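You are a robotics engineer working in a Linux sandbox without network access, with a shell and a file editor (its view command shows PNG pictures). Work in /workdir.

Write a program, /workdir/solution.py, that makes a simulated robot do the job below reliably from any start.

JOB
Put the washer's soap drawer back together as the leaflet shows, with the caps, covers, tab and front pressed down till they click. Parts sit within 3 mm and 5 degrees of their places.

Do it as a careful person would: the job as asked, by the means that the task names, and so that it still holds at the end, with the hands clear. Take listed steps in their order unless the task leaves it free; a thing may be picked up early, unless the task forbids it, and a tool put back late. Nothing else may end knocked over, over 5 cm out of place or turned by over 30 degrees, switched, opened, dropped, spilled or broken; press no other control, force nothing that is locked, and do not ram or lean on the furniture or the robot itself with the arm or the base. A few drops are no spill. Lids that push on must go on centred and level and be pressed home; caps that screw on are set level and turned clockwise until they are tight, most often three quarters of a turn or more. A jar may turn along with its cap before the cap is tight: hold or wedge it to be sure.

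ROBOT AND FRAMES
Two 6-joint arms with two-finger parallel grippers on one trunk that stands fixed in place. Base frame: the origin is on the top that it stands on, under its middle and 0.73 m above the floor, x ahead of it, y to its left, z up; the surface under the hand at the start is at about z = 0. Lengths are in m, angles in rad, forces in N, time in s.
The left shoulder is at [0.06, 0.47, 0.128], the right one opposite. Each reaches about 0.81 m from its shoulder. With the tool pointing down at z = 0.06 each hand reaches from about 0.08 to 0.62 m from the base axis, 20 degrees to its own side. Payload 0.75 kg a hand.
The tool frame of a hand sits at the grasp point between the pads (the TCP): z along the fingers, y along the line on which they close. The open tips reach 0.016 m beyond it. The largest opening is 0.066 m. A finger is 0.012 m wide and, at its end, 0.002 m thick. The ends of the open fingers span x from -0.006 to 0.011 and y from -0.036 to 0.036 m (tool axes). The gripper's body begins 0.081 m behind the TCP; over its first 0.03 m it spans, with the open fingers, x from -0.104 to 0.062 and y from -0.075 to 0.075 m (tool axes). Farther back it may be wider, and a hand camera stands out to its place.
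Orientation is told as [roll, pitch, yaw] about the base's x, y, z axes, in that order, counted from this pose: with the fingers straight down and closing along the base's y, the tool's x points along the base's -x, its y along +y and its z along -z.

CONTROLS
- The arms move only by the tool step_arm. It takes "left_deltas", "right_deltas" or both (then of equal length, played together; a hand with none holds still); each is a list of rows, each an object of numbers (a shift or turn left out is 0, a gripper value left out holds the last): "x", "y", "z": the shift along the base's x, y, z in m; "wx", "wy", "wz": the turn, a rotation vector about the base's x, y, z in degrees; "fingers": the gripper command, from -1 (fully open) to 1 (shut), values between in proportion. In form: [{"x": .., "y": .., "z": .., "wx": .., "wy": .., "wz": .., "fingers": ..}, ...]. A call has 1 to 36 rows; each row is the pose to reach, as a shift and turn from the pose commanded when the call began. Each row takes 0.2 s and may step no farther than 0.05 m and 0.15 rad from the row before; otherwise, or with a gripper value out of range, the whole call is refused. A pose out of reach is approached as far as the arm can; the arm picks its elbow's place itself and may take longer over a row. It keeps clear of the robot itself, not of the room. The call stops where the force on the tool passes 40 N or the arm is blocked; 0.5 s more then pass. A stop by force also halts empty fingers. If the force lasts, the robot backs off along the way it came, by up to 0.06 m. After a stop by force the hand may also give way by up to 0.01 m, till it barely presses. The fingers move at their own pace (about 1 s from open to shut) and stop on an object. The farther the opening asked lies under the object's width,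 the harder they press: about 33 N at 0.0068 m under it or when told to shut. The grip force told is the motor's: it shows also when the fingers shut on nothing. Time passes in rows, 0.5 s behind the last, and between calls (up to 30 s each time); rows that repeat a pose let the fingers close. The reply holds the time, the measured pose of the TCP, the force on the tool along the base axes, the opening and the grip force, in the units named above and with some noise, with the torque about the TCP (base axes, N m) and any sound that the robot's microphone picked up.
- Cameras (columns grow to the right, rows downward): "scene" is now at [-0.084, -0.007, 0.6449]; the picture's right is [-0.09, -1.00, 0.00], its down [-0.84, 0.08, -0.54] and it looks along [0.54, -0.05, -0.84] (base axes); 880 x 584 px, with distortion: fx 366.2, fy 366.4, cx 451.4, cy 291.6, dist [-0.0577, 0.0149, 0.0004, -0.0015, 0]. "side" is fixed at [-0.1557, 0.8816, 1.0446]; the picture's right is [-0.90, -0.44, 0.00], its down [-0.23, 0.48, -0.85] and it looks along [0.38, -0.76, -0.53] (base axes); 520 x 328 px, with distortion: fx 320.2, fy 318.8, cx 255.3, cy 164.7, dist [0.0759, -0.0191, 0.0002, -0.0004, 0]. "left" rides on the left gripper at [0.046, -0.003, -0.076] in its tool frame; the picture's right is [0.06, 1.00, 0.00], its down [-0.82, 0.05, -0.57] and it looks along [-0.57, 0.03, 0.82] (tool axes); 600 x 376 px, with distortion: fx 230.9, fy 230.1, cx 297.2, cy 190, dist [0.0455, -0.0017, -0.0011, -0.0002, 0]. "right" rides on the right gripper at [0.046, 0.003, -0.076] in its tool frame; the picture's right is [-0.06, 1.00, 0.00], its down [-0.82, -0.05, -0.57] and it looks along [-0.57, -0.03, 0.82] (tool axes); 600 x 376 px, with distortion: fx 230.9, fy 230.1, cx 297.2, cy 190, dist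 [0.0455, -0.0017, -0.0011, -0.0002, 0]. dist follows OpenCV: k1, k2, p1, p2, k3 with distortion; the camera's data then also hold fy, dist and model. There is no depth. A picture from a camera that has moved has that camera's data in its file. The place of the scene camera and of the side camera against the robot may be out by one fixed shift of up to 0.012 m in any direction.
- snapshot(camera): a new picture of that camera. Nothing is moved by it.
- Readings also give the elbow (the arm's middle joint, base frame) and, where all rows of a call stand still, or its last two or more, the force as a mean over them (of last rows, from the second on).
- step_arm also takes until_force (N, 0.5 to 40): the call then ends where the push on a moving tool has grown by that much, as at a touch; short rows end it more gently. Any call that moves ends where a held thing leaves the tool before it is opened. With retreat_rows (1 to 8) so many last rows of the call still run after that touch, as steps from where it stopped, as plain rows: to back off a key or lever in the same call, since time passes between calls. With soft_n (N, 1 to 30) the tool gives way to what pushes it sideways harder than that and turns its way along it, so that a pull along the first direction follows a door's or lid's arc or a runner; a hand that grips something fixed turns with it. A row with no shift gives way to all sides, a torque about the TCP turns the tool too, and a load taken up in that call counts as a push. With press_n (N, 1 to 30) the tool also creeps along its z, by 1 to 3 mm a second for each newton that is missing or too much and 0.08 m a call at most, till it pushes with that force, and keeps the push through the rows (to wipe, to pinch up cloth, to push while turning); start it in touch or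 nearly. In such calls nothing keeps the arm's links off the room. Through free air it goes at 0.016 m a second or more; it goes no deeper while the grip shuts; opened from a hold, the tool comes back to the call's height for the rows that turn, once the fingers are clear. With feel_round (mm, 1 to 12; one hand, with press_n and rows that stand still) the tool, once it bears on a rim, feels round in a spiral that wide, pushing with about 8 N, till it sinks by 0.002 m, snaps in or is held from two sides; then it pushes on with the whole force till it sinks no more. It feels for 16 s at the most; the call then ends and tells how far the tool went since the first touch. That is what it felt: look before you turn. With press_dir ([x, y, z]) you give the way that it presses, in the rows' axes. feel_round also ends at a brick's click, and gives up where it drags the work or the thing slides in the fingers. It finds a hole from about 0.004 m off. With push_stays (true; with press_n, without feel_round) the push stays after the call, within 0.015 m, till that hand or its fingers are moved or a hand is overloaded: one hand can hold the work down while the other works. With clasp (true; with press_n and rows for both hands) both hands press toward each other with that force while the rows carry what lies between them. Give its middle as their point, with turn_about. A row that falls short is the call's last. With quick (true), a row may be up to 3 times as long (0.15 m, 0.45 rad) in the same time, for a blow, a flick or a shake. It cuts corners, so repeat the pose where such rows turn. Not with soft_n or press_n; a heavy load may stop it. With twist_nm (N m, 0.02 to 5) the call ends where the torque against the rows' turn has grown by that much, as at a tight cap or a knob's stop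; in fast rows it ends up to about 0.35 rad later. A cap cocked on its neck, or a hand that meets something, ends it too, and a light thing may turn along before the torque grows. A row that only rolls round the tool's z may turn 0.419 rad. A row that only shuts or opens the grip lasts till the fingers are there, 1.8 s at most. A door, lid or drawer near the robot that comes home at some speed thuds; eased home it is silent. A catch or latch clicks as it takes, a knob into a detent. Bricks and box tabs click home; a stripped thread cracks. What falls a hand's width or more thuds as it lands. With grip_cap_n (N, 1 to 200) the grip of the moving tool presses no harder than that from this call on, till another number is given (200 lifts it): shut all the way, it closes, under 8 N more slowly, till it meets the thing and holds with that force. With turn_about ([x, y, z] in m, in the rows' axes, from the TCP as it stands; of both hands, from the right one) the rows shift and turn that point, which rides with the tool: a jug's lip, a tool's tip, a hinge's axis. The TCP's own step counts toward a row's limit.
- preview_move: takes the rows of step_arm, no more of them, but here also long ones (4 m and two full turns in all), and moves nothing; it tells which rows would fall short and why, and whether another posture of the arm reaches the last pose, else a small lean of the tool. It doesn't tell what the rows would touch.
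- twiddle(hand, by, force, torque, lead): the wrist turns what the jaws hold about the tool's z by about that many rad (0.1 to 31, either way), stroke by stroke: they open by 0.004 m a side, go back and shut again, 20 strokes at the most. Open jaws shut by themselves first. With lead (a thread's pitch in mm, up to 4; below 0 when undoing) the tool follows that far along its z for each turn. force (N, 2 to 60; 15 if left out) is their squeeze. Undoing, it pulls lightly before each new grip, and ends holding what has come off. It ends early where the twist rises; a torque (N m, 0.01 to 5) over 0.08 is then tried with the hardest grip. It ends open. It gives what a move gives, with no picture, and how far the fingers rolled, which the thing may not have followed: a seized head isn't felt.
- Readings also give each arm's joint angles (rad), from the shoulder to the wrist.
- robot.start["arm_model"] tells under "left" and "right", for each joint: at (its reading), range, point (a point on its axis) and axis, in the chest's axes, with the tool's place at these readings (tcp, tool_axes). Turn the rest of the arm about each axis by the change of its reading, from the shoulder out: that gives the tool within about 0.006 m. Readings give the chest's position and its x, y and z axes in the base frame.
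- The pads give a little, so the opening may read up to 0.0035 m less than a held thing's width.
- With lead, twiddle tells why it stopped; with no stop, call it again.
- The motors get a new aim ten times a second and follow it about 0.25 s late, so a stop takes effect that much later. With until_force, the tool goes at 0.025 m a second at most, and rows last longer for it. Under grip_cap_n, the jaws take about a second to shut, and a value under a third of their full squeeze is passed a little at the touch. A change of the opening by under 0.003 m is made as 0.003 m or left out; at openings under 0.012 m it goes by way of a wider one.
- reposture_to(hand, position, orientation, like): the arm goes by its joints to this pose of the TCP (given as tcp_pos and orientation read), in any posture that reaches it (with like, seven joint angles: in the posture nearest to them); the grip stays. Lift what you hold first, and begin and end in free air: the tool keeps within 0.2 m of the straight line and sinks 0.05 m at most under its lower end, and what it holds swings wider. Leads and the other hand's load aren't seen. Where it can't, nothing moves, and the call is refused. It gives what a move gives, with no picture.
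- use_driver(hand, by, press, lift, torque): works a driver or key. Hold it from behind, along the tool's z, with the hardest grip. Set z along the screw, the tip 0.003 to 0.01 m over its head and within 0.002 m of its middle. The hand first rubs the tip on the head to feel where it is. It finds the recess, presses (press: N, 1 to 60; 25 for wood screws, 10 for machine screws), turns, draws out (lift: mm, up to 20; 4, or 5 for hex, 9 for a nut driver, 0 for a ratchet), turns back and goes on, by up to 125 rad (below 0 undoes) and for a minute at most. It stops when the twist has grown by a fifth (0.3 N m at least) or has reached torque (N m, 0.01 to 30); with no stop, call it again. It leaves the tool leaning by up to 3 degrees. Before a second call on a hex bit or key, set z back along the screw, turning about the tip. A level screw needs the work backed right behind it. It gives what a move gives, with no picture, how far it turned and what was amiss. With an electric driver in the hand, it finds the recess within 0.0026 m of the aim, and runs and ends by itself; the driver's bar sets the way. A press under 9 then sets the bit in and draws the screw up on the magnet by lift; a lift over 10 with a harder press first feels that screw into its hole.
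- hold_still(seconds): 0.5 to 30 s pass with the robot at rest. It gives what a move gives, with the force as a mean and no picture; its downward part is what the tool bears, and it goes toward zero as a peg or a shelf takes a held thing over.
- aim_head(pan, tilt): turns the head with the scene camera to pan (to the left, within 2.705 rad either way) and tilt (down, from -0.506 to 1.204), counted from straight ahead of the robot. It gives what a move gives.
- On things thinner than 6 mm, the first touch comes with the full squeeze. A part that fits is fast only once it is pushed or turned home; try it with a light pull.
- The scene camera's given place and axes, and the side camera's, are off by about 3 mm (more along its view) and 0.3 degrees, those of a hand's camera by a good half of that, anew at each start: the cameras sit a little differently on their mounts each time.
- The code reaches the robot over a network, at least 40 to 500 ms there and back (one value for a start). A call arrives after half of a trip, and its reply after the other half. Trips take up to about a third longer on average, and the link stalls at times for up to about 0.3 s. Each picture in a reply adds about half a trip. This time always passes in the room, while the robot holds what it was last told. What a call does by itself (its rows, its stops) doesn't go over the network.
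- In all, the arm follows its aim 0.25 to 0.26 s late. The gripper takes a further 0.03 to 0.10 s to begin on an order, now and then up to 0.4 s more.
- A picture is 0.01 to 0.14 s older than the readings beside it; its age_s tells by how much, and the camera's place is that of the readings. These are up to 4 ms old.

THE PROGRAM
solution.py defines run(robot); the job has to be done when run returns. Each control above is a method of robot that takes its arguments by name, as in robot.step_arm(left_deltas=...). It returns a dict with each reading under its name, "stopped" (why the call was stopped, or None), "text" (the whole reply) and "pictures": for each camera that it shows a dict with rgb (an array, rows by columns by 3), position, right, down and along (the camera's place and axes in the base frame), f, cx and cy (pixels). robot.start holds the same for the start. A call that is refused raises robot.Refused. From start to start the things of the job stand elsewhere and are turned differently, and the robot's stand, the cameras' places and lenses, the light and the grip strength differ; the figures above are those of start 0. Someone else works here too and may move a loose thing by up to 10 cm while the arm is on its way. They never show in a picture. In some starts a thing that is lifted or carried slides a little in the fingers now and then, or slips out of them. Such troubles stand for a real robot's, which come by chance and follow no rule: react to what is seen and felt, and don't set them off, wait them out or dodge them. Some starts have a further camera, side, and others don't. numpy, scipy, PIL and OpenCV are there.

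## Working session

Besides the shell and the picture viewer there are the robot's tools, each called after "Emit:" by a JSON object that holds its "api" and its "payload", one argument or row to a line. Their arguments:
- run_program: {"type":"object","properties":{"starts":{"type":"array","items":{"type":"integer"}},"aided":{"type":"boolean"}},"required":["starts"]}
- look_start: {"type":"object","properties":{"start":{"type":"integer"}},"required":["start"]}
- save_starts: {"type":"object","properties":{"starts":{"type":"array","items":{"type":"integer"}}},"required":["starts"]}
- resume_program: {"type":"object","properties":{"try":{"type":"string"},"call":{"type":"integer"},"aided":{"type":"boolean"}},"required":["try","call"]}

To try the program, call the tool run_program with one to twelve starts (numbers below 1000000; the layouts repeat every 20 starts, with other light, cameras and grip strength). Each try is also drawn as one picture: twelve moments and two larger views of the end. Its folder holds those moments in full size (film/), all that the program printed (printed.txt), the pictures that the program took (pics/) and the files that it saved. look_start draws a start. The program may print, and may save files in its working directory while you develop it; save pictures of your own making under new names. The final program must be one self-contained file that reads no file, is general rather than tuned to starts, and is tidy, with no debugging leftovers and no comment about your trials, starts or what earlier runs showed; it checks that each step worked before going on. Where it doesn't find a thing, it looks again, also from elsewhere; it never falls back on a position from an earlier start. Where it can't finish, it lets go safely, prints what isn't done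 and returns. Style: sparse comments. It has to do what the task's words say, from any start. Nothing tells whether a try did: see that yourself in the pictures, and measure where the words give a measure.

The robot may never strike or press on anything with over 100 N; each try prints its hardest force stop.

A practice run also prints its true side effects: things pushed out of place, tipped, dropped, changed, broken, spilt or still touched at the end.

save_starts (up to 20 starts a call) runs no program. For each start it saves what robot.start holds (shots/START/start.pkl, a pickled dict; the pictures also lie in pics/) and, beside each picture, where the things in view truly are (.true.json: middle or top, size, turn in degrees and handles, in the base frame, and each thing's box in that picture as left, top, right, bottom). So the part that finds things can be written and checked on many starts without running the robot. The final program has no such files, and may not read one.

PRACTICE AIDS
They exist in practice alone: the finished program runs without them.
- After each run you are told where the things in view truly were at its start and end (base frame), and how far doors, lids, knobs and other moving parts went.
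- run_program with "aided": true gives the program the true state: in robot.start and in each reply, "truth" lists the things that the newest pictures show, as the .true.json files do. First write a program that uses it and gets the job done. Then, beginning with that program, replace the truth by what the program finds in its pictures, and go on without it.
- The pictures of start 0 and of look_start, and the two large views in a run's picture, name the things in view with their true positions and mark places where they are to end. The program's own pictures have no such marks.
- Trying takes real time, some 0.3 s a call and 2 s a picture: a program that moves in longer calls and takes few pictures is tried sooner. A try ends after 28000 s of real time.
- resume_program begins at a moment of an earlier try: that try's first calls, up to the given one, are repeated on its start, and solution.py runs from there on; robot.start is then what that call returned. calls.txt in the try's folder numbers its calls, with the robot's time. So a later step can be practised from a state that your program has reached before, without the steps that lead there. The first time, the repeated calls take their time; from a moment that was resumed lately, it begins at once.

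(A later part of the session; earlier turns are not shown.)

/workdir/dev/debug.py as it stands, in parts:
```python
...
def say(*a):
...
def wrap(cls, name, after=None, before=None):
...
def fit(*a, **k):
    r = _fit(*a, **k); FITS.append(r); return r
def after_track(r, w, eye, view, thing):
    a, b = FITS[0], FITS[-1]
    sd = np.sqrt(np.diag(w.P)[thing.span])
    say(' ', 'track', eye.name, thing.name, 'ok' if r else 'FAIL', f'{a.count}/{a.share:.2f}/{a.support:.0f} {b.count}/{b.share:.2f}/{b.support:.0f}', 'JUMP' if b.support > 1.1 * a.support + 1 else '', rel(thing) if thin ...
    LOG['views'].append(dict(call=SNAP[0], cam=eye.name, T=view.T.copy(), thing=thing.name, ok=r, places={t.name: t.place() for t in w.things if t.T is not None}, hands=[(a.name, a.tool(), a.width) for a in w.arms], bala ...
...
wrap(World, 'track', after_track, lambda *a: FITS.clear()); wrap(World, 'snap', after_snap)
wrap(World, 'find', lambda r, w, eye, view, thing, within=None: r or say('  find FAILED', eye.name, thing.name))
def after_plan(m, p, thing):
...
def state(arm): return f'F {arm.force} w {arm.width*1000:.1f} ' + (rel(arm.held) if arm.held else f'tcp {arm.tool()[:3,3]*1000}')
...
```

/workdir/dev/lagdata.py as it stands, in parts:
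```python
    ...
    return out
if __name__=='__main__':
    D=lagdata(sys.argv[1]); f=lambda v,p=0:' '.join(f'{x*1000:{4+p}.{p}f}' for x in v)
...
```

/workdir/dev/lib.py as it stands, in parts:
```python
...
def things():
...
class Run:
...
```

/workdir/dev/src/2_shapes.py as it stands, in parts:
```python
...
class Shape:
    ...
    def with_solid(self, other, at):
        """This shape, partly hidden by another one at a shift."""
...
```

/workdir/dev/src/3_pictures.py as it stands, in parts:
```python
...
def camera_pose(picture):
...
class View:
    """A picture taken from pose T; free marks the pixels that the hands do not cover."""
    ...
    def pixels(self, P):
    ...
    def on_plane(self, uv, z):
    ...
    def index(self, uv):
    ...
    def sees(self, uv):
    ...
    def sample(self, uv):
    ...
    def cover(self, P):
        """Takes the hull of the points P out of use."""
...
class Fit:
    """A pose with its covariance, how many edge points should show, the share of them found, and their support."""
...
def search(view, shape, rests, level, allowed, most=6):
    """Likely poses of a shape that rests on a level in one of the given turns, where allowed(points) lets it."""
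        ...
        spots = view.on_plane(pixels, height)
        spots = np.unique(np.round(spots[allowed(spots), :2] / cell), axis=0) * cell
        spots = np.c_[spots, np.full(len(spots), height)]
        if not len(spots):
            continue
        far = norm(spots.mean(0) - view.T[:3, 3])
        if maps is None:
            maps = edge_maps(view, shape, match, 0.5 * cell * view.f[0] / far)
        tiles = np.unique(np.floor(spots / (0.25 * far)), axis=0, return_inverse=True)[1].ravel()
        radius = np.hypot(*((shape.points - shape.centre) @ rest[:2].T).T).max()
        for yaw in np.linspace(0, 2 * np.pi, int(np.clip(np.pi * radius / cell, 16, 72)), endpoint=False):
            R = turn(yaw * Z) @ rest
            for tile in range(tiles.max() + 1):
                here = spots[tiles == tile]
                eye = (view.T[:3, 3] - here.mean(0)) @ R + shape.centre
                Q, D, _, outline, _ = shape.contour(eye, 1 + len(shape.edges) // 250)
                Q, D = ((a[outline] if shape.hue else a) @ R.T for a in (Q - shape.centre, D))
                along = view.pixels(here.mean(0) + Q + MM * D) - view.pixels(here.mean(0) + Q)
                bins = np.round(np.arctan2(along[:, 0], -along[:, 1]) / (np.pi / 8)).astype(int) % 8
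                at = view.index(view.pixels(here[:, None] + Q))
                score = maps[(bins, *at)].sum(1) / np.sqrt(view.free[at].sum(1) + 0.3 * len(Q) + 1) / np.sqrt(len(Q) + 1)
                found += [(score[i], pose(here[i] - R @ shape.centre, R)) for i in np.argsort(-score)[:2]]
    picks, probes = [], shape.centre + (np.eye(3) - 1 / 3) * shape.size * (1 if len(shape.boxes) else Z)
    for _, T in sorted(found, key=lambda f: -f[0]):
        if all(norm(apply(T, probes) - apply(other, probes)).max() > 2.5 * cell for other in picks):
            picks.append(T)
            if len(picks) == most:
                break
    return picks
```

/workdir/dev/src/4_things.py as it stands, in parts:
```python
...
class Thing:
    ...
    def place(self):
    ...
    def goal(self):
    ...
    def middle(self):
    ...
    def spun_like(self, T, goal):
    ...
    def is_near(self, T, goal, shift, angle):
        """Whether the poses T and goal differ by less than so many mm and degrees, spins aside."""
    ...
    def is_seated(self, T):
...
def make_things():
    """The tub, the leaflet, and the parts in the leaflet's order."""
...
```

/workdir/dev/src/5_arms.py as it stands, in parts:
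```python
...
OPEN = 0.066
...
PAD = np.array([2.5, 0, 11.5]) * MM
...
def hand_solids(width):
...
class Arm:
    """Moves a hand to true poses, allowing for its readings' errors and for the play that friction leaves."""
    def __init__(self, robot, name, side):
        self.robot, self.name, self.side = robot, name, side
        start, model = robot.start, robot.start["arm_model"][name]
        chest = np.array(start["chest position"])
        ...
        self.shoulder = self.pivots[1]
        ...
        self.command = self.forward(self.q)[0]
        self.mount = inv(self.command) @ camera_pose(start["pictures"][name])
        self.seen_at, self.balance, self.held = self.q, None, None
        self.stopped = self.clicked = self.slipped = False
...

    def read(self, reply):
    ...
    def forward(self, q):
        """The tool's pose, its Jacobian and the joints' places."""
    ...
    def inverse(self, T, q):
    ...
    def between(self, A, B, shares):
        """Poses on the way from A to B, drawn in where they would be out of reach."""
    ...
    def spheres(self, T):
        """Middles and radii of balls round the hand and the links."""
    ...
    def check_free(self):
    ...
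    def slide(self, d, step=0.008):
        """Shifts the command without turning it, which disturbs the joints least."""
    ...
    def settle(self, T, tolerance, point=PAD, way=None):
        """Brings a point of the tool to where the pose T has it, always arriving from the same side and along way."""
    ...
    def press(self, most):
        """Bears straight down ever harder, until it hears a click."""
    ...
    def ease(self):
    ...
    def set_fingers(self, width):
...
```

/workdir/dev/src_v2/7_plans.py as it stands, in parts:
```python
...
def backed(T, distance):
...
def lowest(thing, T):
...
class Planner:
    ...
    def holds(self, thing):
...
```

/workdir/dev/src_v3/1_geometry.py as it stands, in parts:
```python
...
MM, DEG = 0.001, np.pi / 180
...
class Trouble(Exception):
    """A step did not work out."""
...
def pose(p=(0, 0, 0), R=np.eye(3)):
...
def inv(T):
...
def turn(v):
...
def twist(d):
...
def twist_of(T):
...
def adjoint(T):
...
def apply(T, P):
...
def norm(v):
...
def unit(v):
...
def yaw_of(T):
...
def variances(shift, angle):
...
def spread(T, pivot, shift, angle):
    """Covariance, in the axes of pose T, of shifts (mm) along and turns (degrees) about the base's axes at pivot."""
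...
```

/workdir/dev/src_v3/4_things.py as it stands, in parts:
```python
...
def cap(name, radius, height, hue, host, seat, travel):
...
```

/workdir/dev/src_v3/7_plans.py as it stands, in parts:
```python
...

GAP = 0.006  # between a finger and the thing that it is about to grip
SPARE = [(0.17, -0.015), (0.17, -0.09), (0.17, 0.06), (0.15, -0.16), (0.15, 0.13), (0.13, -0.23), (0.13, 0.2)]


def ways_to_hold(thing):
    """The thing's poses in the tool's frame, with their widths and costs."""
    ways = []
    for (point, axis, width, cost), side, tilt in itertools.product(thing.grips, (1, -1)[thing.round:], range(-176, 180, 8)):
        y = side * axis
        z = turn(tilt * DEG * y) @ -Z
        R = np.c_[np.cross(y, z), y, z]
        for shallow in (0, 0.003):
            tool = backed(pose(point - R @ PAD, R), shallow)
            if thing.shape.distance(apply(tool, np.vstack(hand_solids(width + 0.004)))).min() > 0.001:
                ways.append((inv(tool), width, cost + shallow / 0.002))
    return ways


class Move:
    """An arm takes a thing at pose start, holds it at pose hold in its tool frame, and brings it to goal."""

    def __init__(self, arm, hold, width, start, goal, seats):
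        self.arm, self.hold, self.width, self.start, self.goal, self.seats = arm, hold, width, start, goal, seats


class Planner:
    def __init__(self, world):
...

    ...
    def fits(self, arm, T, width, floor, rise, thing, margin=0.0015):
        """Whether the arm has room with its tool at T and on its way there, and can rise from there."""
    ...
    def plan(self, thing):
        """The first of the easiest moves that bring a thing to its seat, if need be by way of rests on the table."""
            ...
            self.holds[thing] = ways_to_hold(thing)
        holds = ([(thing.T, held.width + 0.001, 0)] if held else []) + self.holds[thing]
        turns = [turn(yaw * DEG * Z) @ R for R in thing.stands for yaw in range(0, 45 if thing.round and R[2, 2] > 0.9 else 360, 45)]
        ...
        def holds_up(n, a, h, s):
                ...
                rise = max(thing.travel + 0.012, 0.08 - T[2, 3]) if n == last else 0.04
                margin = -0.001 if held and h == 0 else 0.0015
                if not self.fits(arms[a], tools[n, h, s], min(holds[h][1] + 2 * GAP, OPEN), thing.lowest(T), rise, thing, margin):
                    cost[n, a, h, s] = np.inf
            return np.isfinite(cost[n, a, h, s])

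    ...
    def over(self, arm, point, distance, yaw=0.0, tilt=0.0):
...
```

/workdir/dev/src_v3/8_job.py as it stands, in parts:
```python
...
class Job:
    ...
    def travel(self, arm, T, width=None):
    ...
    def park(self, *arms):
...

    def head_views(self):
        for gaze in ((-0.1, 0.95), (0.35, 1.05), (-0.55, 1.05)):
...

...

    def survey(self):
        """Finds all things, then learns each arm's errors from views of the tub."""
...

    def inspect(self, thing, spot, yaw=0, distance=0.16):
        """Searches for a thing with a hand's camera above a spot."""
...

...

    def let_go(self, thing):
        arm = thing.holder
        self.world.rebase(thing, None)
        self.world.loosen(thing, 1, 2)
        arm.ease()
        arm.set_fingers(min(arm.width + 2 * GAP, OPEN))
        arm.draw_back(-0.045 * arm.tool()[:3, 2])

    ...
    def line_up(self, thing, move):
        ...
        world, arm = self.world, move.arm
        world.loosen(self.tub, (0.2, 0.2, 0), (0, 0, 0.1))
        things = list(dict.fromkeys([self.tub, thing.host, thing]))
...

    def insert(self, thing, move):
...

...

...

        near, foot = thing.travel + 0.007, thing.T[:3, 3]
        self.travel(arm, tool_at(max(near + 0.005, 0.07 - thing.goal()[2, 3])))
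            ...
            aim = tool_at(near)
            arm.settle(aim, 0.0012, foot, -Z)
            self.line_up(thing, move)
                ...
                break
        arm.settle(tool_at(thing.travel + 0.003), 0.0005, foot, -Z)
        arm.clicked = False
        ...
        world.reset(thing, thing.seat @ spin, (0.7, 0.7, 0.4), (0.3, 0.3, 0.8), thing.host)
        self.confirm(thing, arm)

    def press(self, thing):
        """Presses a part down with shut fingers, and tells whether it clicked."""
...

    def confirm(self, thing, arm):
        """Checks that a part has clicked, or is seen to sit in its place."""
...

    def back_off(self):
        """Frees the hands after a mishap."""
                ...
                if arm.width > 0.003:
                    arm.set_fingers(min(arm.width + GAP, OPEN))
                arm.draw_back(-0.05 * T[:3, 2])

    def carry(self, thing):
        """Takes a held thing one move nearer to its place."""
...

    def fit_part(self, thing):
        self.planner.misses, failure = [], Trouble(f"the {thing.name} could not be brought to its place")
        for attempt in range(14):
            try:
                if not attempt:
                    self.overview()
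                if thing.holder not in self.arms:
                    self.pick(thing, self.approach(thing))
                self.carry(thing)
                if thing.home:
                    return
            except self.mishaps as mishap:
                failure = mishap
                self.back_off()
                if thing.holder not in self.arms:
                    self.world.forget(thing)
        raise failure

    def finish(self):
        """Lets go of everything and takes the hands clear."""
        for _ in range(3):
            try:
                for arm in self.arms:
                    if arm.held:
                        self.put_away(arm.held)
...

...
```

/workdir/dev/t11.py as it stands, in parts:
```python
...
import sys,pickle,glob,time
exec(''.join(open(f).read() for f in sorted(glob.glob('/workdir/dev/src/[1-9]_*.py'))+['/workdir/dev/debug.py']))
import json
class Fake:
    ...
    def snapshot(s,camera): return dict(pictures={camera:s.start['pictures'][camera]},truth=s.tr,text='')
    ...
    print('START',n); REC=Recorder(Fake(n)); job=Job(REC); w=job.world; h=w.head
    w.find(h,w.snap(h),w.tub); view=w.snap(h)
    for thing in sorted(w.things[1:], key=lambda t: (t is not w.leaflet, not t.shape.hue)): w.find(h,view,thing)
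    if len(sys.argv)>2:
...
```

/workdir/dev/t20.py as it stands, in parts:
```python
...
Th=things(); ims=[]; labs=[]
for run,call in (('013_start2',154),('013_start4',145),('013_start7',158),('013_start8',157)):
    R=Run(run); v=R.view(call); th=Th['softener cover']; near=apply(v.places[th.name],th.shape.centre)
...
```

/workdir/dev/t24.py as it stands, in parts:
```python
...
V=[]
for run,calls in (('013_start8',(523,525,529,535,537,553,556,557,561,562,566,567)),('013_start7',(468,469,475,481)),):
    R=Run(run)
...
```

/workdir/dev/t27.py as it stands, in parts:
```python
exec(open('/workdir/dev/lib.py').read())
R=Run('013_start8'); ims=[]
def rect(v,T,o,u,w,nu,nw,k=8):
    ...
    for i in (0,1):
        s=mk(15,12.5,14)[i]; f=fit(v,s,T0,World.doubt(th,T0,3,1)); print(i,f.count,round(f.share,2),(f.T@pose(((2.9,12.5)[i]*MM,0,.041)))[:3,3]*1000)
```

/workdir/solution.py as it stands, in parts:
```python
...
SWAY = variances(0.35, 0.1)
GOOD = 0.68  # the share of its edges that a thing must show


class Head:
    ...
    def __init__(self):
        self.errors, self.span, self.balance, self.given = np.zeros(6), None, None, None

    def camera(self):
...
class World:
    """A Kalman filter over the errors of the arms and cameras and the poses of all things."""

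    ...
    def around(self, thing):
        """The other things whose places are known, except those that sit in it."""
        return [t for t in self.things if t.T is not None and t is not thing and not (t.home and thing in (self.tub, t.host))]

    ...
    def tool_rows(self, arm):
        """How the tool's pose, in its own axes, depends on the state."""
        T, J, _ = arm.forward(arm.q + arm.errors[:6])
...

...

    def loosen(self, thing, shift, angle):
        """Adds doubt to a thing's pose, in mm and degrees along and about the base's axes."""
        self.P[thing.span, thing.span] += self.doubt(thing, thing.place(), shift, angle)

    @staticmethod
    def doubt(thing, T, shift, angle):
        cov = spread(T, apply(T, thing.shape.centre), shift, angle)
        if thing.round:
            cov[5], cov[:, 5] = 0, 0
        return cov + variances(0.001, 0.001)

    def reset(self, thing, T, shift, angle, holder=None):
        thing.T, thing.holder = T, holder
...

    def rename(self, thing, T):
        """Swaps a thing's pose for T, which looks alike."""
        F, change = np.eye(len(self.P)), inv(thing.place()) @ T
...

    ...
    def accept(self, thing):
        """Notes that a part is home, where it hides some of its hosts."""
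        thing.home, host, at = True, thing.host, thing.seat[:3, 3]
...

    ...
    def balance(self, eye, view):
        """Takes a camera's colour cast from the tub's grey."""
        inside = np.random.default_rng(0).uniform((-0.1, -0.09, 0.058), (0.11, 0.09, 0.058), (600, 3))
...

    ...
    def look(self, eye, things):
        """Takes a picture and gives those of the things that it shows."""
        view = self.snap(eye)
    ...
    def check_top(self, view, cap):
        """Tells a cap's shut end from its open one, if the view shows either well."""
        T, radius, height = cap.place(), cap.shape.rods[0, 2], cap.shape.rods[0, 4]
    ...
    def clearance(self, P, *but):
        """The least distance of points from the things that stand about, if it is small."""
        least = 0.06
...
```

```bash
cd /workdir; cat > dev/ed.py <<'E'
def sub(f,a,b):
    p=f'/workdir/dev/src/{f}'; s=open(p).read(); assert s.count(a)==1,(f,s.count(a),a); open(p,'w').write(s.replace(a,b))
def span(f,a,b,new):
    """replace from the start of a up to (not including) b"""
    p=f'/workdir/dev/src/{f}'; s=open(p).read(); assert s.count(a)==1,(f,s.count(a),a); i=s.index(a); j=s.index(b,i+1); open(p,'w').write(s[:i]+new+s[j:])
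E
python3 - <<'E'
exec(open('/workdir/dev/ed.py').read())
W='6_world.py'
sub(W,'''GOOD = 0.68  # the share of its edges that a thing must show
''','''GOOD, FAIR = 0.68, 0.52  # the share of its edges that a thing must show; a grey one in its known place
SLIDE = np.array([3, 0.1, 3]), np.array([0.2, 8, 0.2])  # how a thing can slide between the fingers
''')
sub(W,'''        self.errors, self.span, self.balance, self.given = np.zeros(6), None, None, None
''','''        self.errors, self.span, self.balance, self.given, self.view = np.zeros(6), None, None, None, None
''')
span(W,'    def loosen(self','    def reset(self','''    def loosen(self, thing, shift, angle):
        self.P[thing.span, thing.span] += self.doubt(thing, thing.T if thing.holder in self.arms else None, shift, angle)

    def doubt(self, thing, T, shift, angle):
        cov = spread(T, apply(T, thing.shape.centre), shift, angle)
        if thing.round:
            cov[5], cov[:, 5] = 0, 0
        return cov + variances(0.001, 0.001)

''')
E
cat > dev/src/6_world.py <<'E'
# ---------------------------------------------------------------- the filter

SWAY = variances(0.35, 0.1)
GOOD, FAIR = 0.68, 0.52  # the share of its edges that a thing must show; a grey one in its known place


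def doubt(thing, T, shift, angle, pivot=None):
    """Covariance of a thing at pose T that may be off by so many mm and degrees."""
    cov = spread(T, apply(T, thing.shape.centre) if pivot is None else pivot, shift, angle)
    if thing.round:
        cov[5], cov[:, 5] = 0, 0
    return cov + variances(0.001, 0.001)


def sliding(thing):
    """How a held thing can slide between the fingers."""
    return doubt(thing, thing.T, (3, 0.1, 3), (0.2 if thing.holder.grip.square else 12, 8, 0.2), PAD)


class Head:
    name = "scene"

    def __init__(self):
        self.errors, self.span, self.balance, self.given, self.view = np.zeros(6), None, None, None, None

    def camera(self):
        return self.given @ twist(self.errors)


class World:
    """A Kalman filter over the errors of the arms and cameras and the poses of all things."""

    def __init__(self, robot):
        self.robot, self.head = robot, Head()
        self.arms = [Arm(robot, "left", 1), Arm(robot, "right", -1)]
        self.tub, self.leaflet, self.parts = make_things()
        self.things = [self.tub, self.leaflet] + self.parts
        arm = block_diag(np.diag([0.025, 0.02, 0.02, 0.05, 0.05, 0.06]) ** 2, variances(1.5, 0.2), SWAY)
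        blocks = [arm, arm, variances(7, 0.35)] + [np.eye(6)] * len(self.things)
        self.P, first = block_diag(*blocks), 0
        for item, block in zip(self.arms + [self.head] + self.things, blocks):
            item.span, first = slice(first, first + len(block)), first + len(block)

    def other(self, arm):
        return self.arms[arm is self.arms[0]]

    def around(self, thing):
        """The other things whose places are known, except those that sit in it."""
        return [t for t in self.things if t.T is not None and t is not thing and not (t.home and thing in (self.tub, t.host))]

    def screens(self, thing):
        return [(t.shape, t.place()) for t in self.around(thing)]

    def rows(self, item, first=0):
        return np.eye(len(self.P))[item.span][first:first + 6]

    def tool_rows(self, arm):
        """How the tool's pose, in its own axes, depends on the state."""
        T, J, _ = arm.forward(arm.q + arm.errors[:6])
        return block_diag(T[:3, :3].T, T[:3, :3].T) @ J @ self.rows(arm) + self.rows(arm, 12)

    def camera_rows(self, eye):
        if eye is self.head:
            return self.rows(eye)
        return adjoint(inv(eye.mount)) @ self.tool_rows(eye) + self.rows(eye, 6)

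    def pose_rows(self, item):
        if item in self.arms:
            return self.tool_rows(item)
        return self.rows(item) + (adjoint(inv(item.T)) @ self.pose_rows(item.holder) if item.holder else 0)

    def learn(self, H, S, miss, left=0):
        """Takes in a measurement that depends on the state by H; its covariance shrinks from S to left."""
        gain = np.linalg.solve(S, H @ self.P).T
        change = gain @ miss
        self.P -= gain @ (S - left) @ gain.T
        self.P = (self.P + self.P.T) / 2
        for item in self.arms + [self.head]:
            item.errors += change[item.span]
        for arm in self.arms:
            joints = slice(arm.span.start, arm.span.start + 6)
            self.P[joints, joints] += np.eye(6) * (0.05 * norm(change[joints])) ** 2
        for item in self.things:
            if item.T is not None:
                item.T = item.T @ twist(change[item.span])

    def loosen(self, thing, cov):
        self.P[thing.span, thing.span] += cov

    def reset(self, thing, T, shift, angle, holder=None):
        thing.T, thing.holder = T, holder
        self.P[thing.span], self.P[:, thing.span] = 0, 0
        self.loosen(thing, doubt(thing, thing.place(), shift, angle))

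    def rename(self, thing, T):
        """Swaps a thing's pose for T, which looks alike."""
        F, change = np.eye(len(self.P)), inv(thing.place()) @ T
        F[thing.span, thing.span] = adjoint(inv(change))
        self.P, thing.T = F @ self.P @ F.T, thing.T @ change

    def rebase(self, thing, holder):
        """Hands a thing's pose over to a holder, or back to the base frame."""
        T, rows = thing.place(), self.pose_rows(thing)
        if holder:
            T = inv(holder.place()) @ T
            rows = rows - adjoint(inv(T)) @ self.pose_rows(holder)
        F = np.eye(len(self.P))
        F[thing.span] = rows
        self.P, thing.T, thing.holder = F @ self.P @ F.T, T, holder
        for arm in self.arms:
            arm.held = next((t for t in self.parts if t.holder is arm), None)

    def clasp(self, thing, move):
        """Hands a thing over to the fingers, which centre it and set it square."""
        self.rebase(thing, move.arm)
        self.loosen(thing, doubt(thing, thing.T, (0.7, 2, 0.7), (4, 1.5, 4), PAD))
        move.arm.grip, held = move.grip, [1, 3, 5] if move.grip.square else [5]
        miss = -twist_of(pose(-PAD) @ thing.T @ inv(move.hold) @ pose(PAD))
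        H = (adjoint(pose(-PAD) @ thing.T) @ self.rows(thing))[held]
        self.learn(H, H @ self.P @ H.T + variances(0.3, (0.5, 0, 0.3))[held][:, held], miss[held])

    def forget(self, thing):
        if thing.T is not None:
            self.rebase(thing, None)
            thing.last_seen, thing.T = thing.middle(), None
        thing.inspected = False

    def accept(self, thing):
        """Notes that a part is home, where it hides some of its hosts."""
        thing.home, host, at = True, thing.host, thing.seat[:3, 3]
        self.rebase(thing, host)
        while host:
            host.looks = host.looks.with_solid(thing.shape, at)
            host, at = host.host, at + host.seat[:3, 3]

    def snap(self, eye):
        picture = self.robot.snapshot(camera=eye.name)["pictures"][eye.name]
        if eye is self.head:
            eye.given = camera_pose(picture)
        else:
            eye.q = eye.inverse(camera_pose(picture) @ inv(eye.mount), eye.q)
        for arm in self.arms:
            keep, sway = np.exp(-norm(arm.q - arm.seen_at) / 0.6), slice(arm.span.stop - 6, arm.span.stop)
            arm.errors[12:] *= keep
            self.P[sway] *= keep
            self.P[:, sway] *= keep
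            self.P[sway, sway] += (1 - keep ** 2) * SWAY
            arm.seen_at = arm.q
        view = eye.view = View(picture, eye.camera(), 1.0 if eye.balance is None else eye.balance)
        for arm in self.arms:
            for solid in hand_solids(arm.width)[:4 if arm is eye else None]:
                view.cover(apply(arm.tool(), solid))
        return view

    def balance(self, eye, view):
        """Takes a camera's colour cast from the tub's grey."""
        inside = np.random.default_rng(0).uniform((-0.1, -0.09, 0.058), (0.11, 0.09, 0.058), (600, 3))
        uv = view.pixels(apply(self.tub.T, inside))
        colours = view.image[view.index(uv[view.sees(uv)])]
        colours = colours[(colours.max(1) < 245) & (colours.min(1) > 50)]
        if len(colours) > 100:
            eye.balance = np.median(colours.mean(1, keepdims=True) / colours, axis=0)

    def track(self, eye, thing):
        """Fits a thing where it should be in the last picture, or near there if it has shifted, and learns from that."""
        view, T, others = eye.view, thing.place(), self.screens(thing)
        view.T = eye.camera()
        C = inv(view.T) @ T
        H = self.pose_rows(thing) - adjoint(inv(C)) @ self.camera_rows(eye)
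        blur = 0.0008 * norm(apply(C, thing.shape.centre))
        S = H @ self.P @ H.T + doubt(thing, T, blur / MM, 2 * blur / max(thing.shape.size) / DEG)
        found, least = fit(view, thing.looks, T, S, others), 150 if thing is self.tub else 15
        if thing.holder is None or thing.holder in self.arms:
            jump = sliding(thing) if thing.holder else doubt(thing, T, (5, 5, 1), (1, 1, 4))
            wide = fit(view, thing.looks, T, S + jump, others)
            if wide.support > 1.1 * found.support + (1 if thing.shape.hue else 4) and wide.share > GOOD and wide.count > least:
                found, S = wide, S + jump
                self.loosen(thing, jump)
        if found.share < (GOOD if thing.shape.hue else FAIR) or found.count <= least:
            return False
        self.learn(H, S, twist_of(inv(T) @ found.T), found.cov)
        view.T = eye.camera()
        if thing is self.tub and eye.balance is None:
            self.balance(eye, view)
        return True

    def look(self, eye, things):
        """Takes a picture and gives those of the things that it shows."""
        self.snap(eye)
        return [thing for thing in things if thing.T is not None and self.track(eye, thing)]

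    def rate(self, eye, thing, T, tilt):
        """Fits a thing near a guess; the head's last picture has a say in what a hand's camera sees."""
        others = self.screens(thing)
        found = fit(eye.view, thing.looks, T, doubt(thing, T, 4, (tilt, tilt, 5)), others)
        if eye is not self.head and found.share > FAIR:
            second = fit(self.head.view, thing.looks, found.T, doubt(thing, found.T, 4, 1), others)
            if second.count > 25:
                found.share = (found.share + second.share) / 2
        found.score = max(found.score, 0) * found.share ** 4
        return found

    def find(self, eye, thing, within=9):
        """Searches the last picture for a thing, however it lies, within a distance of its last place."""
        for each in (eye, self.head):
            each.view.T = each.camera()
        near, shape = thing.middle(), thing.looks
        rivals = [t for t in self.around(thing) if not shape.hue or shape.hue == t.shape.hue or t is self.leaflet]

        def vacant(P, margin):
            ok = np.ones(len(P), bool)
            for rival in rivals:
                Q = apply(inv(rival.place()), P) - rival.shape.centre
                if rival is self.leaflet:
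                    Q[:, 0] = np.minimum(Q[:, 0], 0)
                ok &= (abs(Q) - rival.shape.size / 2).max(1) > margin
            return ok

        def on_table(P):
            return (abs(P[:, :2] - (0.38, 0)) < (0.34, 0.6)).all(1) & (norm((P - near)[:, :2]) < within) & vacant(P, 0.004)

        def over_tub(P):
            return on_table(P) & (abs(apply(inv(self.tub.T), P))[:, :2] < (0.13, 0.11)).all(1)

        def possible(T):
            points = apply(T, shape.points[::3])
            return on_table(apply(T, [shape.centre]))[0] and vacant(points, -0.006).mean() > 0.93 and points[:, 2].min() > -0.012

        rests = sorted([*thing.stands, *thing.lies], key=lambda R: -R[2, 2])
        rounds = [(rests[:1], 0.005, on_table), (rests[1:], 0.005, on_table)] + [(rests, 0.062, over_tub)] * bool(thing.host)
        best = Fit(None)
        if thing.host and thing.host.T is not None and norm((thing.goal()[:3, 3] - near)[:2]) < 0.06:
            found = self.rate(eye, thing, thing.goal(), 1)
            best = found if thing.is_seated(found.T) else best
        for n, (turns, level, where) in enumerate(rounds):
            for T in search(eye.view, shape, turns, level, where):
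                found = self.rate(eye, thing, T, 1.5 if n == 0 and T[2, 2] > 0.99 else 6)
                if found.score > best.score and possible(found.T):
                    best = found
            if best.share > 0.8 and (n or eye is self.head and best.share > 0.85 and not thing.round):
                break
        if best.share < GOOD:
            return False
        if thing is self.tub:
            foot = eye.view.on_plane(eye.view.pixels(apply(best.T, 0.05 * Z)), 0.05)[0] * (1, 1, 0)
            self.reset(thing, pose(foot, turn(yaw_of(best.T) * Z)), (20, 20, 0.3), (0.05, 0.05, 3))
        else:
            self.reset(thing, best.T, (8, 8, 4), (1, 1, 5) if best.T[2, 2] > 0.997 else (3, 3, 5))
        thing.inspected, thing.top_known = eye is not self.head, not thing.round
        self.track(eye, thing)
        return True

    def check_top(self, view, cap):
        """Tells a cap's shut end from its open one, if the view shows either well."""
        T, radius, height = cap.place(), cap.shape.rods[0, 2], cap.shape.rods[0, 4]
        eye, a = apply(inv(T), view.T[:3, 3]), np.linspace(0, 2 * np.pi, 24, endpoint=False)
        end = height * Z * (eye[2] > height / 2)
        rings = np.array([0.15, 0.35, 0.72])[:, None, None] * radius * np.c_[np.cos(a), np.sin(a), 0 * a]
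        uv = view.pixels(apply(T, end + rings))
        if abs(unit(eye - end)[2]) > 0.6 and view.sees(uv).all():
            shade = view.sample(uv).mean(2)
            hollow = shade[:2].mean() < 0.85 * np.median(shade[2])
            if hollow == end.any():
                self.rename(cap, T @ pose(height * Z, turn(np.pi * Y)))
            cap.top_known = True

    def clearance(self, P, *but):
        """The least distance of points from the things that stand about, if it is small."""
        least = 0.06
        for thing in self.things:
            if thing.T is not None and thing.holder not in self.arms and thing not in but:
                Q = apply(inv(thing.place()), P)
                Q = Q[(abs(Q - thing.shape.centre) - thing.shape.size / 2).max(1) < least]
                least = min(least, thing.shape.distance(Q).min()) if len(Q) else least
        return least

    def arm_gap(self, arm, T, other_T=None):
        other = self.other(arm)
        (a, ra), (b, rb) = arm.spheres(T), other.spheres(other.tool() if other_T is None else other_T)
        return (norm(a[:, None] - b) - ra[:, None] - rb).min()


E
python3 - <<'E'
exec(open('/workdir/dev/ed.py').read())
sub('5_arms.py','self.seen_at, self.balance, self.held = self.q, None, None','self.seen_at, self.view, self.balance, self.held, self.grip = self.q, None, None, None, None')
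P='7_plans.py'
sub(P,'''GAP = 0.006  # between a finger and the thing that it is about to grip
''','')
span(P,'def ways_to_hold','class Planner','''def ways_to_hold(thing):
    """The thing's poses in the tool's frame, with their grips and costs."""
    ways = []
    for grip, side, tilt in itertools.product(thing.grips, (1, -1)[thing.round:], range(-176, 180, 8)):
        y = side * grip.axis
        z = turn(tilt * DEG * y) @ unit(y * y[2] - Z)
        R = np.c_[np.cross(y, z), y, z]
        for shallow in (0, 0.003)[:1 + grip.square]:
            tool = backed(pose(grip.point - R @ PAD, R), shallow)
            if thing.shape.distance(apply(tool, np.vstack(hand_solids(grip.width + 0.005)))).min() > 0.001:
                ways.append((inv(tool), grip, grip.cost + shallow / 0.002))
    return ways


class Move:
    """An arm takes a thing at pose start, holds it at pose hold in its tool frame, and brings it to goal."""

    def __init__(self, arm, hold, grip, start, goal, seats):
        self.arm, self.hold, self.grip, self.start, self.goal, self.seats = arm, hold, grip, start, goal, seats


''')
sub(P,'[(thing.T, held.width + 0.001, 0)]','[(thing.T, held.grip, 0)]')
sub(P,'''                margin = -0.001 if held and h == 0 else 0.0015
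                if not self.fits(arms[a], tools[n, h, s], min(holds[h][1] + 2 * GAP, OPEN), thing.lowest(T), rise, thing, margin):
''','''                margin = 0.0015 if holds[h][1].square and not (held and h == 0) else -0.001
                if not self.fits(arms[a], tools[n, h, s], holds[h][1].opening, thing.lowest(T), rise, thing, margin):
''')
J='8_job.py'
span(J,'    def head_views','    def survey','''    def gazes(self):
        for gaze in ((-0.1, 0.95), (0.35, 1.05), (-0.55, 1.05)):
            if gaze != self.gaze:
                self.gaze = gaze
                self.robot.aim_head(pan=gaze[0], tilt=gaze[1])
            yield self.world.snap(self.world.head)

    def overview(self):
        """Looks from the head where the tub and the loose things are now."""
        world, head = self.world, self.world.head
        self.park(*self.arms)
        if not any(self.tub.T is not None and world.track(head, self.tub) or world.find(head, self.tub) for _ in self.gazes()):
            raise Trouble("the tub is not in sight")
        loose = sorted((t for t in world.things[1:] if not t.holder), key=lambda t: (t is not world.leaflet, not t.shape.hue))
        lost = [t for t in loose if t.T is None or not world.track(head, t)]
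        for thing in lost:
            world.forget(thing)
        for thing in lost:
            world.find(head, thing)

''')
span(J,'    def inspect','    def let_go','''    def inspect(self, thing, spot, yaw=0, farther=0.0):
        """Searches for a thing with a hand's camera above a spot."""
        world, distance = self.world, 0.135 + 0.4 * max(thing.shape.size) + farther
        for arm in sorted(self.arms, key=lambda a: norm(spot - a.shoulder)):
            T = self.planner.over(arm, spot, distance, arm.side * yaw * DEG)
            if T is not None:
                self.travel(arm, T, OPEN)
                world.look(arm, [self.tub])
                world.forget(thing)
                thing.last_seen = spot
                return world.find(arm, thing, distance)
        return False

    def locate(self, thing):
        """Finds how a thing lies: where the head sees it, else with the hands all over the table."""
        world = self.world
        for _ in range(2):
            self.overview()
            if any(self.inspect(thing, thing.middle(), yaw) for yaw in (0, -80)):
                return
        self.park(*self.arms)
        if any(world.find(world.head, thing) and self.inspect(thing, thing.middle()) for _ in self.gazes()):
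            return
        for x, y in itertools.product((0.42, 0.2), (-0.1, -0.35, 0.15)):
            if self.inspect(thing, np.array([x, y, 0]), 0, 0.08) and self.inspect(thing, thing.middle()):
                return
        raise Trouble(f"the {thing.name} is not in sight")

    def approach(self, thing):
        """Plans a move and brings its hand before the thing, until the hand's camera bears the plan out."""
        world = self.world
        for _ in range(4):
            move = self.planner.plan(thing)
            arm, before, settled = move.arm, backed(move.start @ inv(move.hold), 0.055), thing.top_known
            world.rename(thing, move.start)
            self.travel(arm, arm.between(before, before, [1])[0], OPEN)
            if not world.look(arm, [thing]):
                break
            if not settled:
                world.check_top(arm.view, thing)
            if thing.is_near(thing.place(), move.start, 12, 10) and settled == thing.top_known:
                world.rename(thing, thing.spun_like(thing.place(), move.start))
                return move
        raise Trouble(f"the {thing.name} is not where it was seen")

    def pick(self, thing, move):
        world, arm = self.world, move.arm
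        before = backed(thing.place() @ inv(move.hold), 0.024)
        self.planner.misses.append(thing.place() @ inv(move.hold))
        arm.move(before, move.grip.opening, 0.02)
        arm.settle(before, 0.0015)
        if not world.look(arm, [thing]):
            raise Trouble(f"the {thing.name} is gone")
        grasp = thing.place() @ inv(move.hold)
        if norm(backed(grasp, 0.024)[:3, 3] - arm.tool()[:3, 3]) > 0.003:
            arm.settle(backed(grasp, 0.024), 0.0015)
        arm.slide(apply(grasp, PAD) - apply(arm.tool(), PAD))
        arm.check_free()
        arm.settle(grasp, 0.0014)
        arm.set_fingers(0)
        if not -0.0045 < arm.width - move.grip.width < 0.003:
            raise Trouble(f"the hand missed the {thing.name}")
        self.planner.misses.pop()
        world.clasp(thing, move)
        arm.slipped = arm.clicked = False
        arm.slide(0.04 * Z)

    def check_hold(self, thing):
        """Looks how a thing sits in the fingers, as it may have slid."""
        arm = thing.holder
        if arm.slipped or arm.width < 0.005:
            raise Trouble(f"the {thing.name} has slipped out")
        self.world.snap(arm)
        for _ in range(3):
            if self.world.track(arm, thing):
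                return True
            self.world.loosen(thing, 1.5 * sliding(thing))
        return False

''')
sub(J,'''        self.world.loosen(thing, 1, 2)
        arm.ease()
        arm.set_fingers(min(arm.width + 2 * GAP, OPEN))
''','''        self.world.loosen(thing, doubt(thing, thing.T, 1, 2))
        arm.ease()
        arm.set_fingers(min(arm.width + 0.012, OPEN))
''')
sub(J,'world.loosen(self.tub, (0.2, 0.2, 0), (0, 0, 0.1))','world.loosen(self.tub, doubt(self.tub, self.tub.T, (0.2, 0.2, 0), (0, 0, 0.1)))')
sub(J,'near, foot = thing.travel + 0.007, thing.T[:3, 3]','near, foot, down = thing.travel + 0.007, thing.T[:3, 3], unit(0.1 * self.tub.T[:3, 0] - Z)')
sub(J,'arm.settle(aim, 0.0012, foot, -Z)','arm.settle(aim, 0.0012, foot, down)')
sub(J,'0.0005, foot, -Z)','0.0005, foot, down)')
sub(J,'''        self.confirm(thing, arm)

''','''        if thing.button is None:
            seen = [t for eye in (watcher, arm) for t in world.look(eye, [self.tub, thing])]
            self.confirm(thing, thing in seen and thing.is_seated(thing.place()))
        else:
            self.confirm(thing, arm.clicked or self.press(thing))

''')
span(J,'    def confirm','    def back_off','''    def confirm(self, thing, home):
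        if not home:
            raise Trouble(f"the {thing.name} does not sit right")
        self.world.accept(thing)

''')
sub(J,'arm.width + GAP, OPEN','arm.width + 0.006, OPEN')
span(J,'    def fit_part','    def finish','''    def fit_part(self, thing):
        """Works on a part until it is home, finding it anew after each mishap."""
        self.planner.misses, pressed = [], False
        failure = Trouble(f"the {thing.name} could not be brought to its place")
        for _ in range(14):
            try:
                if thing.holder not in self.arms:
                    if not thing.inspected:
                        self.locate(thing)
                    if thing.is_seated(thing.place()) and not pressed:
                        pressed = True
                        return self.confirm(thing, thing.button is None or self.press(thing))
                    self.pick(thing, self.approach(thing))
                self.carry(thing)
                if thing.home:
                    return
            except self.mishaps as mishap:
                failure = mishap
                self.back_off()
                if thing.holder not in self.arms:
                    self.world.forget(thing)
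        raise failure

''')
import re
p='/workdir/dev/debug.py'; s=open(p).read()
s=s.replace("def after_track(r, w, eye, view, thing):\n","def after_track(r, w, eye, thing):\n    view = eye.view\n").replace("'JUMP' if b.support > 1.1 * a.support + 1 else ''","'JUMP' if b.support > 1.1 * a.support + (1 if thing.shape.hue else 4) and b.share > GOOD else ''")
s=s.replace("lambda r, w, eye, view, thing, within=None: r or say('  find FAILED', eye.name, thing.name))","lambda r, w, eye, thing, within=None: say('  find', 'ok' if r else 'FAILED', eye.name, thing.name, *[f'{f.count}/{f.share:.2f}/{f.score:.0f}/{f.T[2,2]:.1f}' for f in sorted(RATES, key=lambda f: -f.score)[:4]], f'cpu {time.process_time():.0f}'), lambda *a: RATES.clear())\nRATES = []; wrap(World, 'rate', lambda r, *a: RATES.append(r))")
open(p,'w').write(s)
p='/workdir/dev/t11.py'; s=open(p).read()
s=s.replace("w.find(h,w.snap(h),w.tub); view=w.snap(h)","w.snap(h); w.find(h,w.tub); w.snap(h)").replace("w.find(h,view,thing)","w.find(h,thing)")
open(p,'w').write(s)
E
sed -i "s/World.doubt(/doubt(/g" dev/t2*.py; dev/build.sh all.py; time python3 dev/t11.py 0,8 plan | grep -v "track\|watcher" | cut -c1-150
```

```text
1683 ../solution.py
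START 0
[1 0s]   find ok scene tub 1729/0.81/164/1.0 1729/0.81/162/1.0 1729/0.81/160/1.0 1535/0.60/34/1.0 cpu 10
[2 0s]   find FAILED scene leaflet 154/0.53/2/0.9 258/0.43/1/0.9 246/0.41/1/0.8 230/0.37/0/0.9 cpu 16
[2 0s]   find ok scene bleach cap 55/0.96/11/1.0 55/0.93/9/1.0 55/0.95/8/-0.1 55/0.93/7/0.1 cpu 16
[2 0s]   find ok scene softener cap 55/0.95/10/1.0 55/0.95/8/0.1 55/0.93/7/-0.1 55/0.65/2/0.0 cpu 16
[2 0s]   find ok scene softener cover 315/0.96/41/1.0 315/0.96/40/1.0 315/0.96/40/1.0 315/0.87/26/1.0 cpu 17
[2 0s]   find ok scene bleach cover 315/0.96/43/1.0 315/0.91/34/1.0 315/0.90/31/1.0 309/0.90/30/1.0 cpu 17
[2 0s]   find ok scene right gate 141/0.78/7/1.0 141/0.75/6/1.0 142/0.74/5/1.0 141/0.68/3/1.0 cpu 18
[2 0s]   find ok scene left gate 128/0.77/5/1.0 130/0.74/4/1.0 128/0.75/4/1.0 129/0.70/4/1.0 cpu 20
[2 0s]   find ok scene release tab 105/0.70/3/-1.0 105/0.70/3/-1.0 81/0.70/3/1.0 81/0.70/3/1.0 cpu 20
[2 0s]   find ok scene short cap 52/1.00/16/1.0 52/1.00/14/-0.1 52/1.00/13/0.1 52/0.87/6/-0.1 cpu 20
[2 0s]   find ok scene liquid cup 262/0.91/44/1.0 262/0.90/41/1.0 262/0.85/32/1.0 225/0.75/14/1.0 cpu 31
[2 0s]   find ok scene front panel 338/0.78/27/0.7 338/0.76/24/0.7 340/0.71/18/0.7 287/0.72/18/1.0 cpu 107
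[2 0s] PLAN bleach cap left table  cost 0 pick yaw -38 lean 0; goal yaw -75 lean 0 cpu 107
[2 0s] PLAN bleach cap right seat  cost 0 pick yaw 75 lean 0; goal yaw 45 lean 0 cpu 107
[2 0s] PLAN softener cap left table  cost 0 pick yaw -45 lean 0; goal yaw -75 lean 0 cpu 107
[2 0s] PLAN softener cap right seat  cost 0 pick yaw 75 lean 0; goal yaw 45 lean 0 cpu 107
[2 0s] PLAN softener cover left table  cost 0 pick yaw 2 lean 2; goal yaw -45 lean 0 cpu 108
[2 0s] PLAN softener cover right seat  cost 0 pick yaw -45 lean 0; goal yaw -0 lean 0 cpu 108
[2 0s] PLAN bleach cover left table  cost 0 pick yaw 10 lean 2; goal yaw -45 lean 0 cpu 108
[2 0s] PLAN bleach cover right seat  cost 0 pick yaw -45 lean 0; goal yaw -0 lean 0 cpu 108
[2 0s] PLAN right gate right seat  cost 0 pick yaw 88 lean 1; goal yaw 90 lean 0 cpu 109
[2 0s] PLAN left gate right seat  cost 24 pick yaw 88 lean 24; goal yaw 90 lean 24 cpu 109
[2 0s] PLAN liquid cup right seat  cost 16 pick yaw 0 lean 15; goal yaw -0 lean 16 cpu 109
[2 0s] PLAN release tab right table  cost 30 pick yaw 90 lean 56; goal yaw 90 lean 30 cpu 110
[2 0s] PLAN release tab right seat  cost 32 pick yaw 90 lean 58; goal yaw -90 lean 32 cpu 110
[2 0s] PLAN short cap left table  cost 0 pick yaw -52 lean 0; goal yaw -75 lean 0 cpu 110
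[2 0s] PLAN short cap left seat  cost 0 pick yaw -75 lean 0; goal yaw -60 lean 0 cpu 110
[2 0s] PLAN front panel right seat  cost 16 pick yaw -81 lean 53; goal yaw 90 lean 16 cpu 111
cpu 111.902351008
START 8
[3 0s]   find ok scene tub 1730/0.86/233/1.0 1730/0.86/232/1.0 1730/0.86/230/1.0 1530/0.63/41/1.0 cpu 121
[4 0s]   find FAILED scene leaflet 209/0.55/3/0.9 234/0.53/3/0.9 165/0.52/2/0.9 250/0.44/1/0.8 cpu 125
[4 0s]   find ok scene bleach cap 55/1.00/14/1.0 55/1.00/14/1.0 55/1.00/11/0.1 55/1.00/11/-0.1 cpu 125
[4 0s]   find ok scene softener cap 55/1.00/14/1.0 55/1.00/11/0.1 55/1.00/11/-0.1 55/0.95/8/-0.1 cpu 126
[4 0s]   find ok scene softener cover 314/0.98/46/1.0 314/0.98/46/1.0 314/0.98/46/1.0 314/0.97/45/1.0 cpu 126
[4 0s]   find ok scene bleach cover 316/0.99/53/1.0 316/0.99/52/1.0 316/0.98/51/1.0 311/0.91/34/1.0 cpu 127
[4 0s]   find ok scene right gate 141/0.83/8/1.0 141/0.81/8/1.0 141/0.80/8/1.0 142/0.76/6/1.0 cpu 128
[4 0s]   find ok scene left gate 131/0.87/10/1.0 131/0.87/9/1.0 131/0.85/9/1.0 132/0.84/8/1.0 cpu 128
[4 0s]   find ok scene release tab 78/0.96/17/1.0 78/0.96/17/1.0 81/0.96/17/1.0 81/0.96/17/1.0 cpu 128
[4 0s]   find ok scene short cap 52/1.00/16/1.0 52/0.94/10/0.1 52/0.94/10/-0.1 52/0.73/3/-0.1 cpu 128
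[4 0s]   find ok scene liquid cup 262/0.94/50/1.0 262/0.94/50/1.0 262/0.93/48/1.0 254/0.74/15/1.0 cpu 138
[4 0s]   find ok scene front panel 253/0.95/58/0.5 251/0.94/53/0.5 255/0.74/16/1.0 285/0.71/13/1.0 cpu 199
[4 0s] PLAN bleach cap left table  cost 0 pick yaw -53 lean 0; goal yaw -75 lean 0 cpu 199
[4 0s] PLAN bleach cap right seat  cost 0 pick yaw 75 lean 0; goal yaw 45 lean 0 cpu 199
[4 0s] PLAN softener cap left table  cost 0 pick yaw -52 lean 0; goal yaw -75 lean 0 cpu 199
[4 0s] PLAN softener cap right seat  cost 0 pick yaw 75 lean 0; goal yaw 45 lean 0 cpu 199
[4 0s] PLAN softener cover left table  cost 0 pick yaw -1 lean 1; goal yaw -45 lean 0 cpu 199
[4 0s] PLAN softener cover right seat  cost 0 pick yaw -45 lean 0; goal yaw -0 lean 0 cpu 199
[4 0s] PLAN bleach cover left table  cost 0 pick yaw -0 lean 1; goal yaw -45 lean 0 cpu 200
[4 0s] PLAN bleach cover right seat  cost 0 pick yaw -45 lean 0; goal yaw -0 lean 0 cpu 200
[4 0s] PLAN right gate right seat  cost 0 pick yaw 88 lean 1; goal yaw 90 lean 0 cpu 200
[4 0s] PLAN left gate right seat  cost 16 pick yaw 88 lean 16; goal yaw 90 lean 16 cpu 200
[4 0s] PLAN liquid cup right seat  cost 8 pick yaw -0 lean 8; goal yaw -0 lean 8 cpu 201
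[4 0s] PLAN release tab right seat  cost 0 pick yaw -4 lean 1; goal yaw -0 lean 0 cpu 201
[4 0s] PLAN short cap left table  cost 0 pick yaw -60 lean 0; goal yaw -75 lean 0 cpu 202
[4 0s] PLAN short cap right seat  cost 0 pick yaw 75 lean 0; goal yaw 60 lean 0 cpu 202
[4 0s] PLAN front panel right table  cost 56 pick yaw 14 lean 5; goal yaw 135 lean 56 cpu 202
[4 0s] PLAN front panel right seat  cost 0 pick yaw 45 lean 0; goal yaw 90 lean 0 cpu 202
cpu 202.740084113
real	3m13.376s
user	3m21.857s
sys	0m0.959s
```

```bash
cd /workdir; python3 - <<'E'
exec(open('/workdir/dev/ed.py').read())
F='3_pictures.py'
span(F,'''                at = view.index(view.pixels(here[:, None] + Q))
''','    picks, probes','''                for thin, keep in ((1 + len(Q) // 32, 24), (1, 2)):
                    at = view.index(view.pixels(here[:, None] + Q[::thin]))
                    n = at[0].shape[1] + 1
                    score = maps[(bins[::thin], *at)].sum(1) / np.sqrt(n * (view.free[at].sum(1) + 0.3 * n))
                    order = np.argsort(-score)[:keep]
                    here, score = here[order], score[order]
                found += [(s, pose(spot - R @ shape.centre, R)) for s, spot in zip(score, here)]
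''')
sub(F,'spots / (0.25 * far)','spots / (0.33 * far)')
E
cat > dev/t28.py <<'E'
# replay find on logged views:  RUN head_call [hand_call] thing...
import time,cProfile,pstats
exec(open('/workdir/dev/lib.py').read())
def world(R,call):
    class F: start=R.L['start']
    w=World(F); v=R.view(call); w.head.view=v; w.head.given=v.T; w.head.balance=1; w.P[w.head.span,w.head.span]*=.05
    for t in w.things:
        if t.name in v.places: w.reset(t,v.places[t.name],1,1)
    return w
_rate=World.rate; RATES=[]
def rate(*a): r=_rate(*a); RATES.append(r); return r
World.rate=rate
def hand(w,R,call):
    v=R.view(call); a=[a for a in w.arms if a.name==v.cam][0]; a.view=v; a.camera=lambda: v.T; a.balance=1; w.P[a.span,a.span]*=.001; return a
def tryfind(w,eye,name,within=9):
    t=[t for t in w.things if name in t.name][0]; old=t.middle(); w.forget(t); RATES.clear(); c=time.process_time(); ok=w.find(eye,t,within)
    print(f'  {eye.name} {t.name} {ok} moved {norm(t.middle()-old)*1000:.0f}',f'up {t.T[2,2]:.2f} seated {t.is_seated(t.T)}' if ok else '',*[f'{f.count}/{f.share:.2f}/{f.score:.0f}/{f.T[2,2]:.1f}' for f in sorted(RATES,key=lambda f:-f.score)[:5]],f'cpu {time.process_time()-c:.1f}',flush=True)
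    return t
if __name__=='__main__' and len(sys.argv)==1:
  for run,h,c,name in (('013_start2',522,524,'panel'),('013_start2',537,539,'panel'),('013_start8',513,515,'panel'),('013_start8',519,521,'panel'),('013_start2',152,154,'softener cover'),('013_start4',437,439,'panel'),('013_start7',452,454,'panel')):
    R=Run(run); w=world(R,h); print(run,h)
    if 'panel' in name: w.forget([t for t in w.parts if 'cup' in t.name][0])
    tryfind(w,w.head,name); tryfind(w,hand(w,R,c),name,.2)
  tryfind(w,w.head,'leaflet')
E
python3 dev/t28.py
```

```text
013_start2 522
  scene front panel True moved 4 up 1.00 seated False 278/0.94/52/1.0 278/0.95/52/1.0 278/0.93/50/1.0 129/0.67/5/1.0 133/0.62/4/1.0 cpu 3.9
  right front panel True moved 3 up 1.00 seated False 267/0.87/29/1.0 334/0.61/8/0.9 297/0.54/5/0.9 297/0.54/5/0.9 301/0.47/3/0.9 cpu 13.0
013_start2 537
  scene front panel True moved 1 up 1.00 seated False 278/0.94/51/1.0 278/0.95/51/1.0 278/0.94/51/1.0 127/0.68/5/1.0 133/0.61/3/1.0 cpu 3.9
  right front panel True moved 3 up 1.00 seated False 261/0.86/27/1.0 302/0.52/4/0.9 317/0.51/4/0.9 322/0.50/3/0.9 316/0.48/3/0.9 cpu 13.5
013_start8 513
  scene front panel True moved 2 up 0.20 seated False 308/0.77/26/0.2 392/0.67/16/-1.0 379/0.66/15/1.0 249/0.75/15/-1.0 385/0.66/14/1.0 cpu 39.6
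  right front panel False moved 0  316/0.51/3/-1.0 357/0.48/3/-1.0 314/0.50/2/0.9 301/0.48/2/1.0 300/0.45/2/-1.0 cpu 14.3
013_start8 519
  scene front panel True moved 103 up 0.20 seated False 308/0.78/27/0.2 392/0.66/15/-1.0 388/0.66/14/-1.0 385/0.64/13/1.0 288/0.62/9/-1.0 cpu 38.7
  right front panel True moved 21 up 0.17 seated False 240/0.71/10/0.2 264/0.46/2/0.9 83/0.56/2/-1.0 94/0.56/1/1.0 95/0.54/1/1.0 cpu 15.7
013_start2 152
  scene softener cover True moved 3 up 1.00 seated False 314/0.98/45/1.0 314/0.98/45/1.0 314/0.98/45/1.0 315/0.87/26/1.0 315/0.87/26/1.0 cpu 0.6
  left softener cover True moved 5 up 1.00 seated False 191/0.99/39/1.0 191/0.99/38/1.0 191/0.99/37/1.0 191/0.99/36/1.0 191/0.88/21/1.0 cpu 2.7
013_start4 437
  scene front panel True moved 9 up 1.00 seated False 278/0.95/53/1.0 278/0.94/52/1.0 229/0.56/4/1.0 299/0.51/3/1.0 135/0.58/3/1.0 cpu 4.0
  right front panel False moved 0  298/0.54/4/0.9 298/0.54/4/0.9 297/0.48/3/0.9 298/0.46/2/0.9 216/0.51/2/1.0 cpu 15.4
013_start7 452
  scene front panel True moved 325 up 1.00 seated False 200/0.91/40/1.0 187/0.44/1/1.0 185/0.44/1/1.0 188/0.43/1/1.0 318/0.35/1/1.0 cpu 1.7
  right front panel False moved 0  91/0.29/0/0.9 33/0.27/0/0.9 117/0.20/0/0.4 58/0.21/0/0.5 96/0.18/0/0.5 cpu 5.6
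  scene leaflet True moved 174 up 0.85 seated False 41/0.85/6/0.9 50/0.82/6/0.9 53/0.75/4/0.9 61/0.67/3/0.9 100/0.54/1/0.9 cpu 1.5
```

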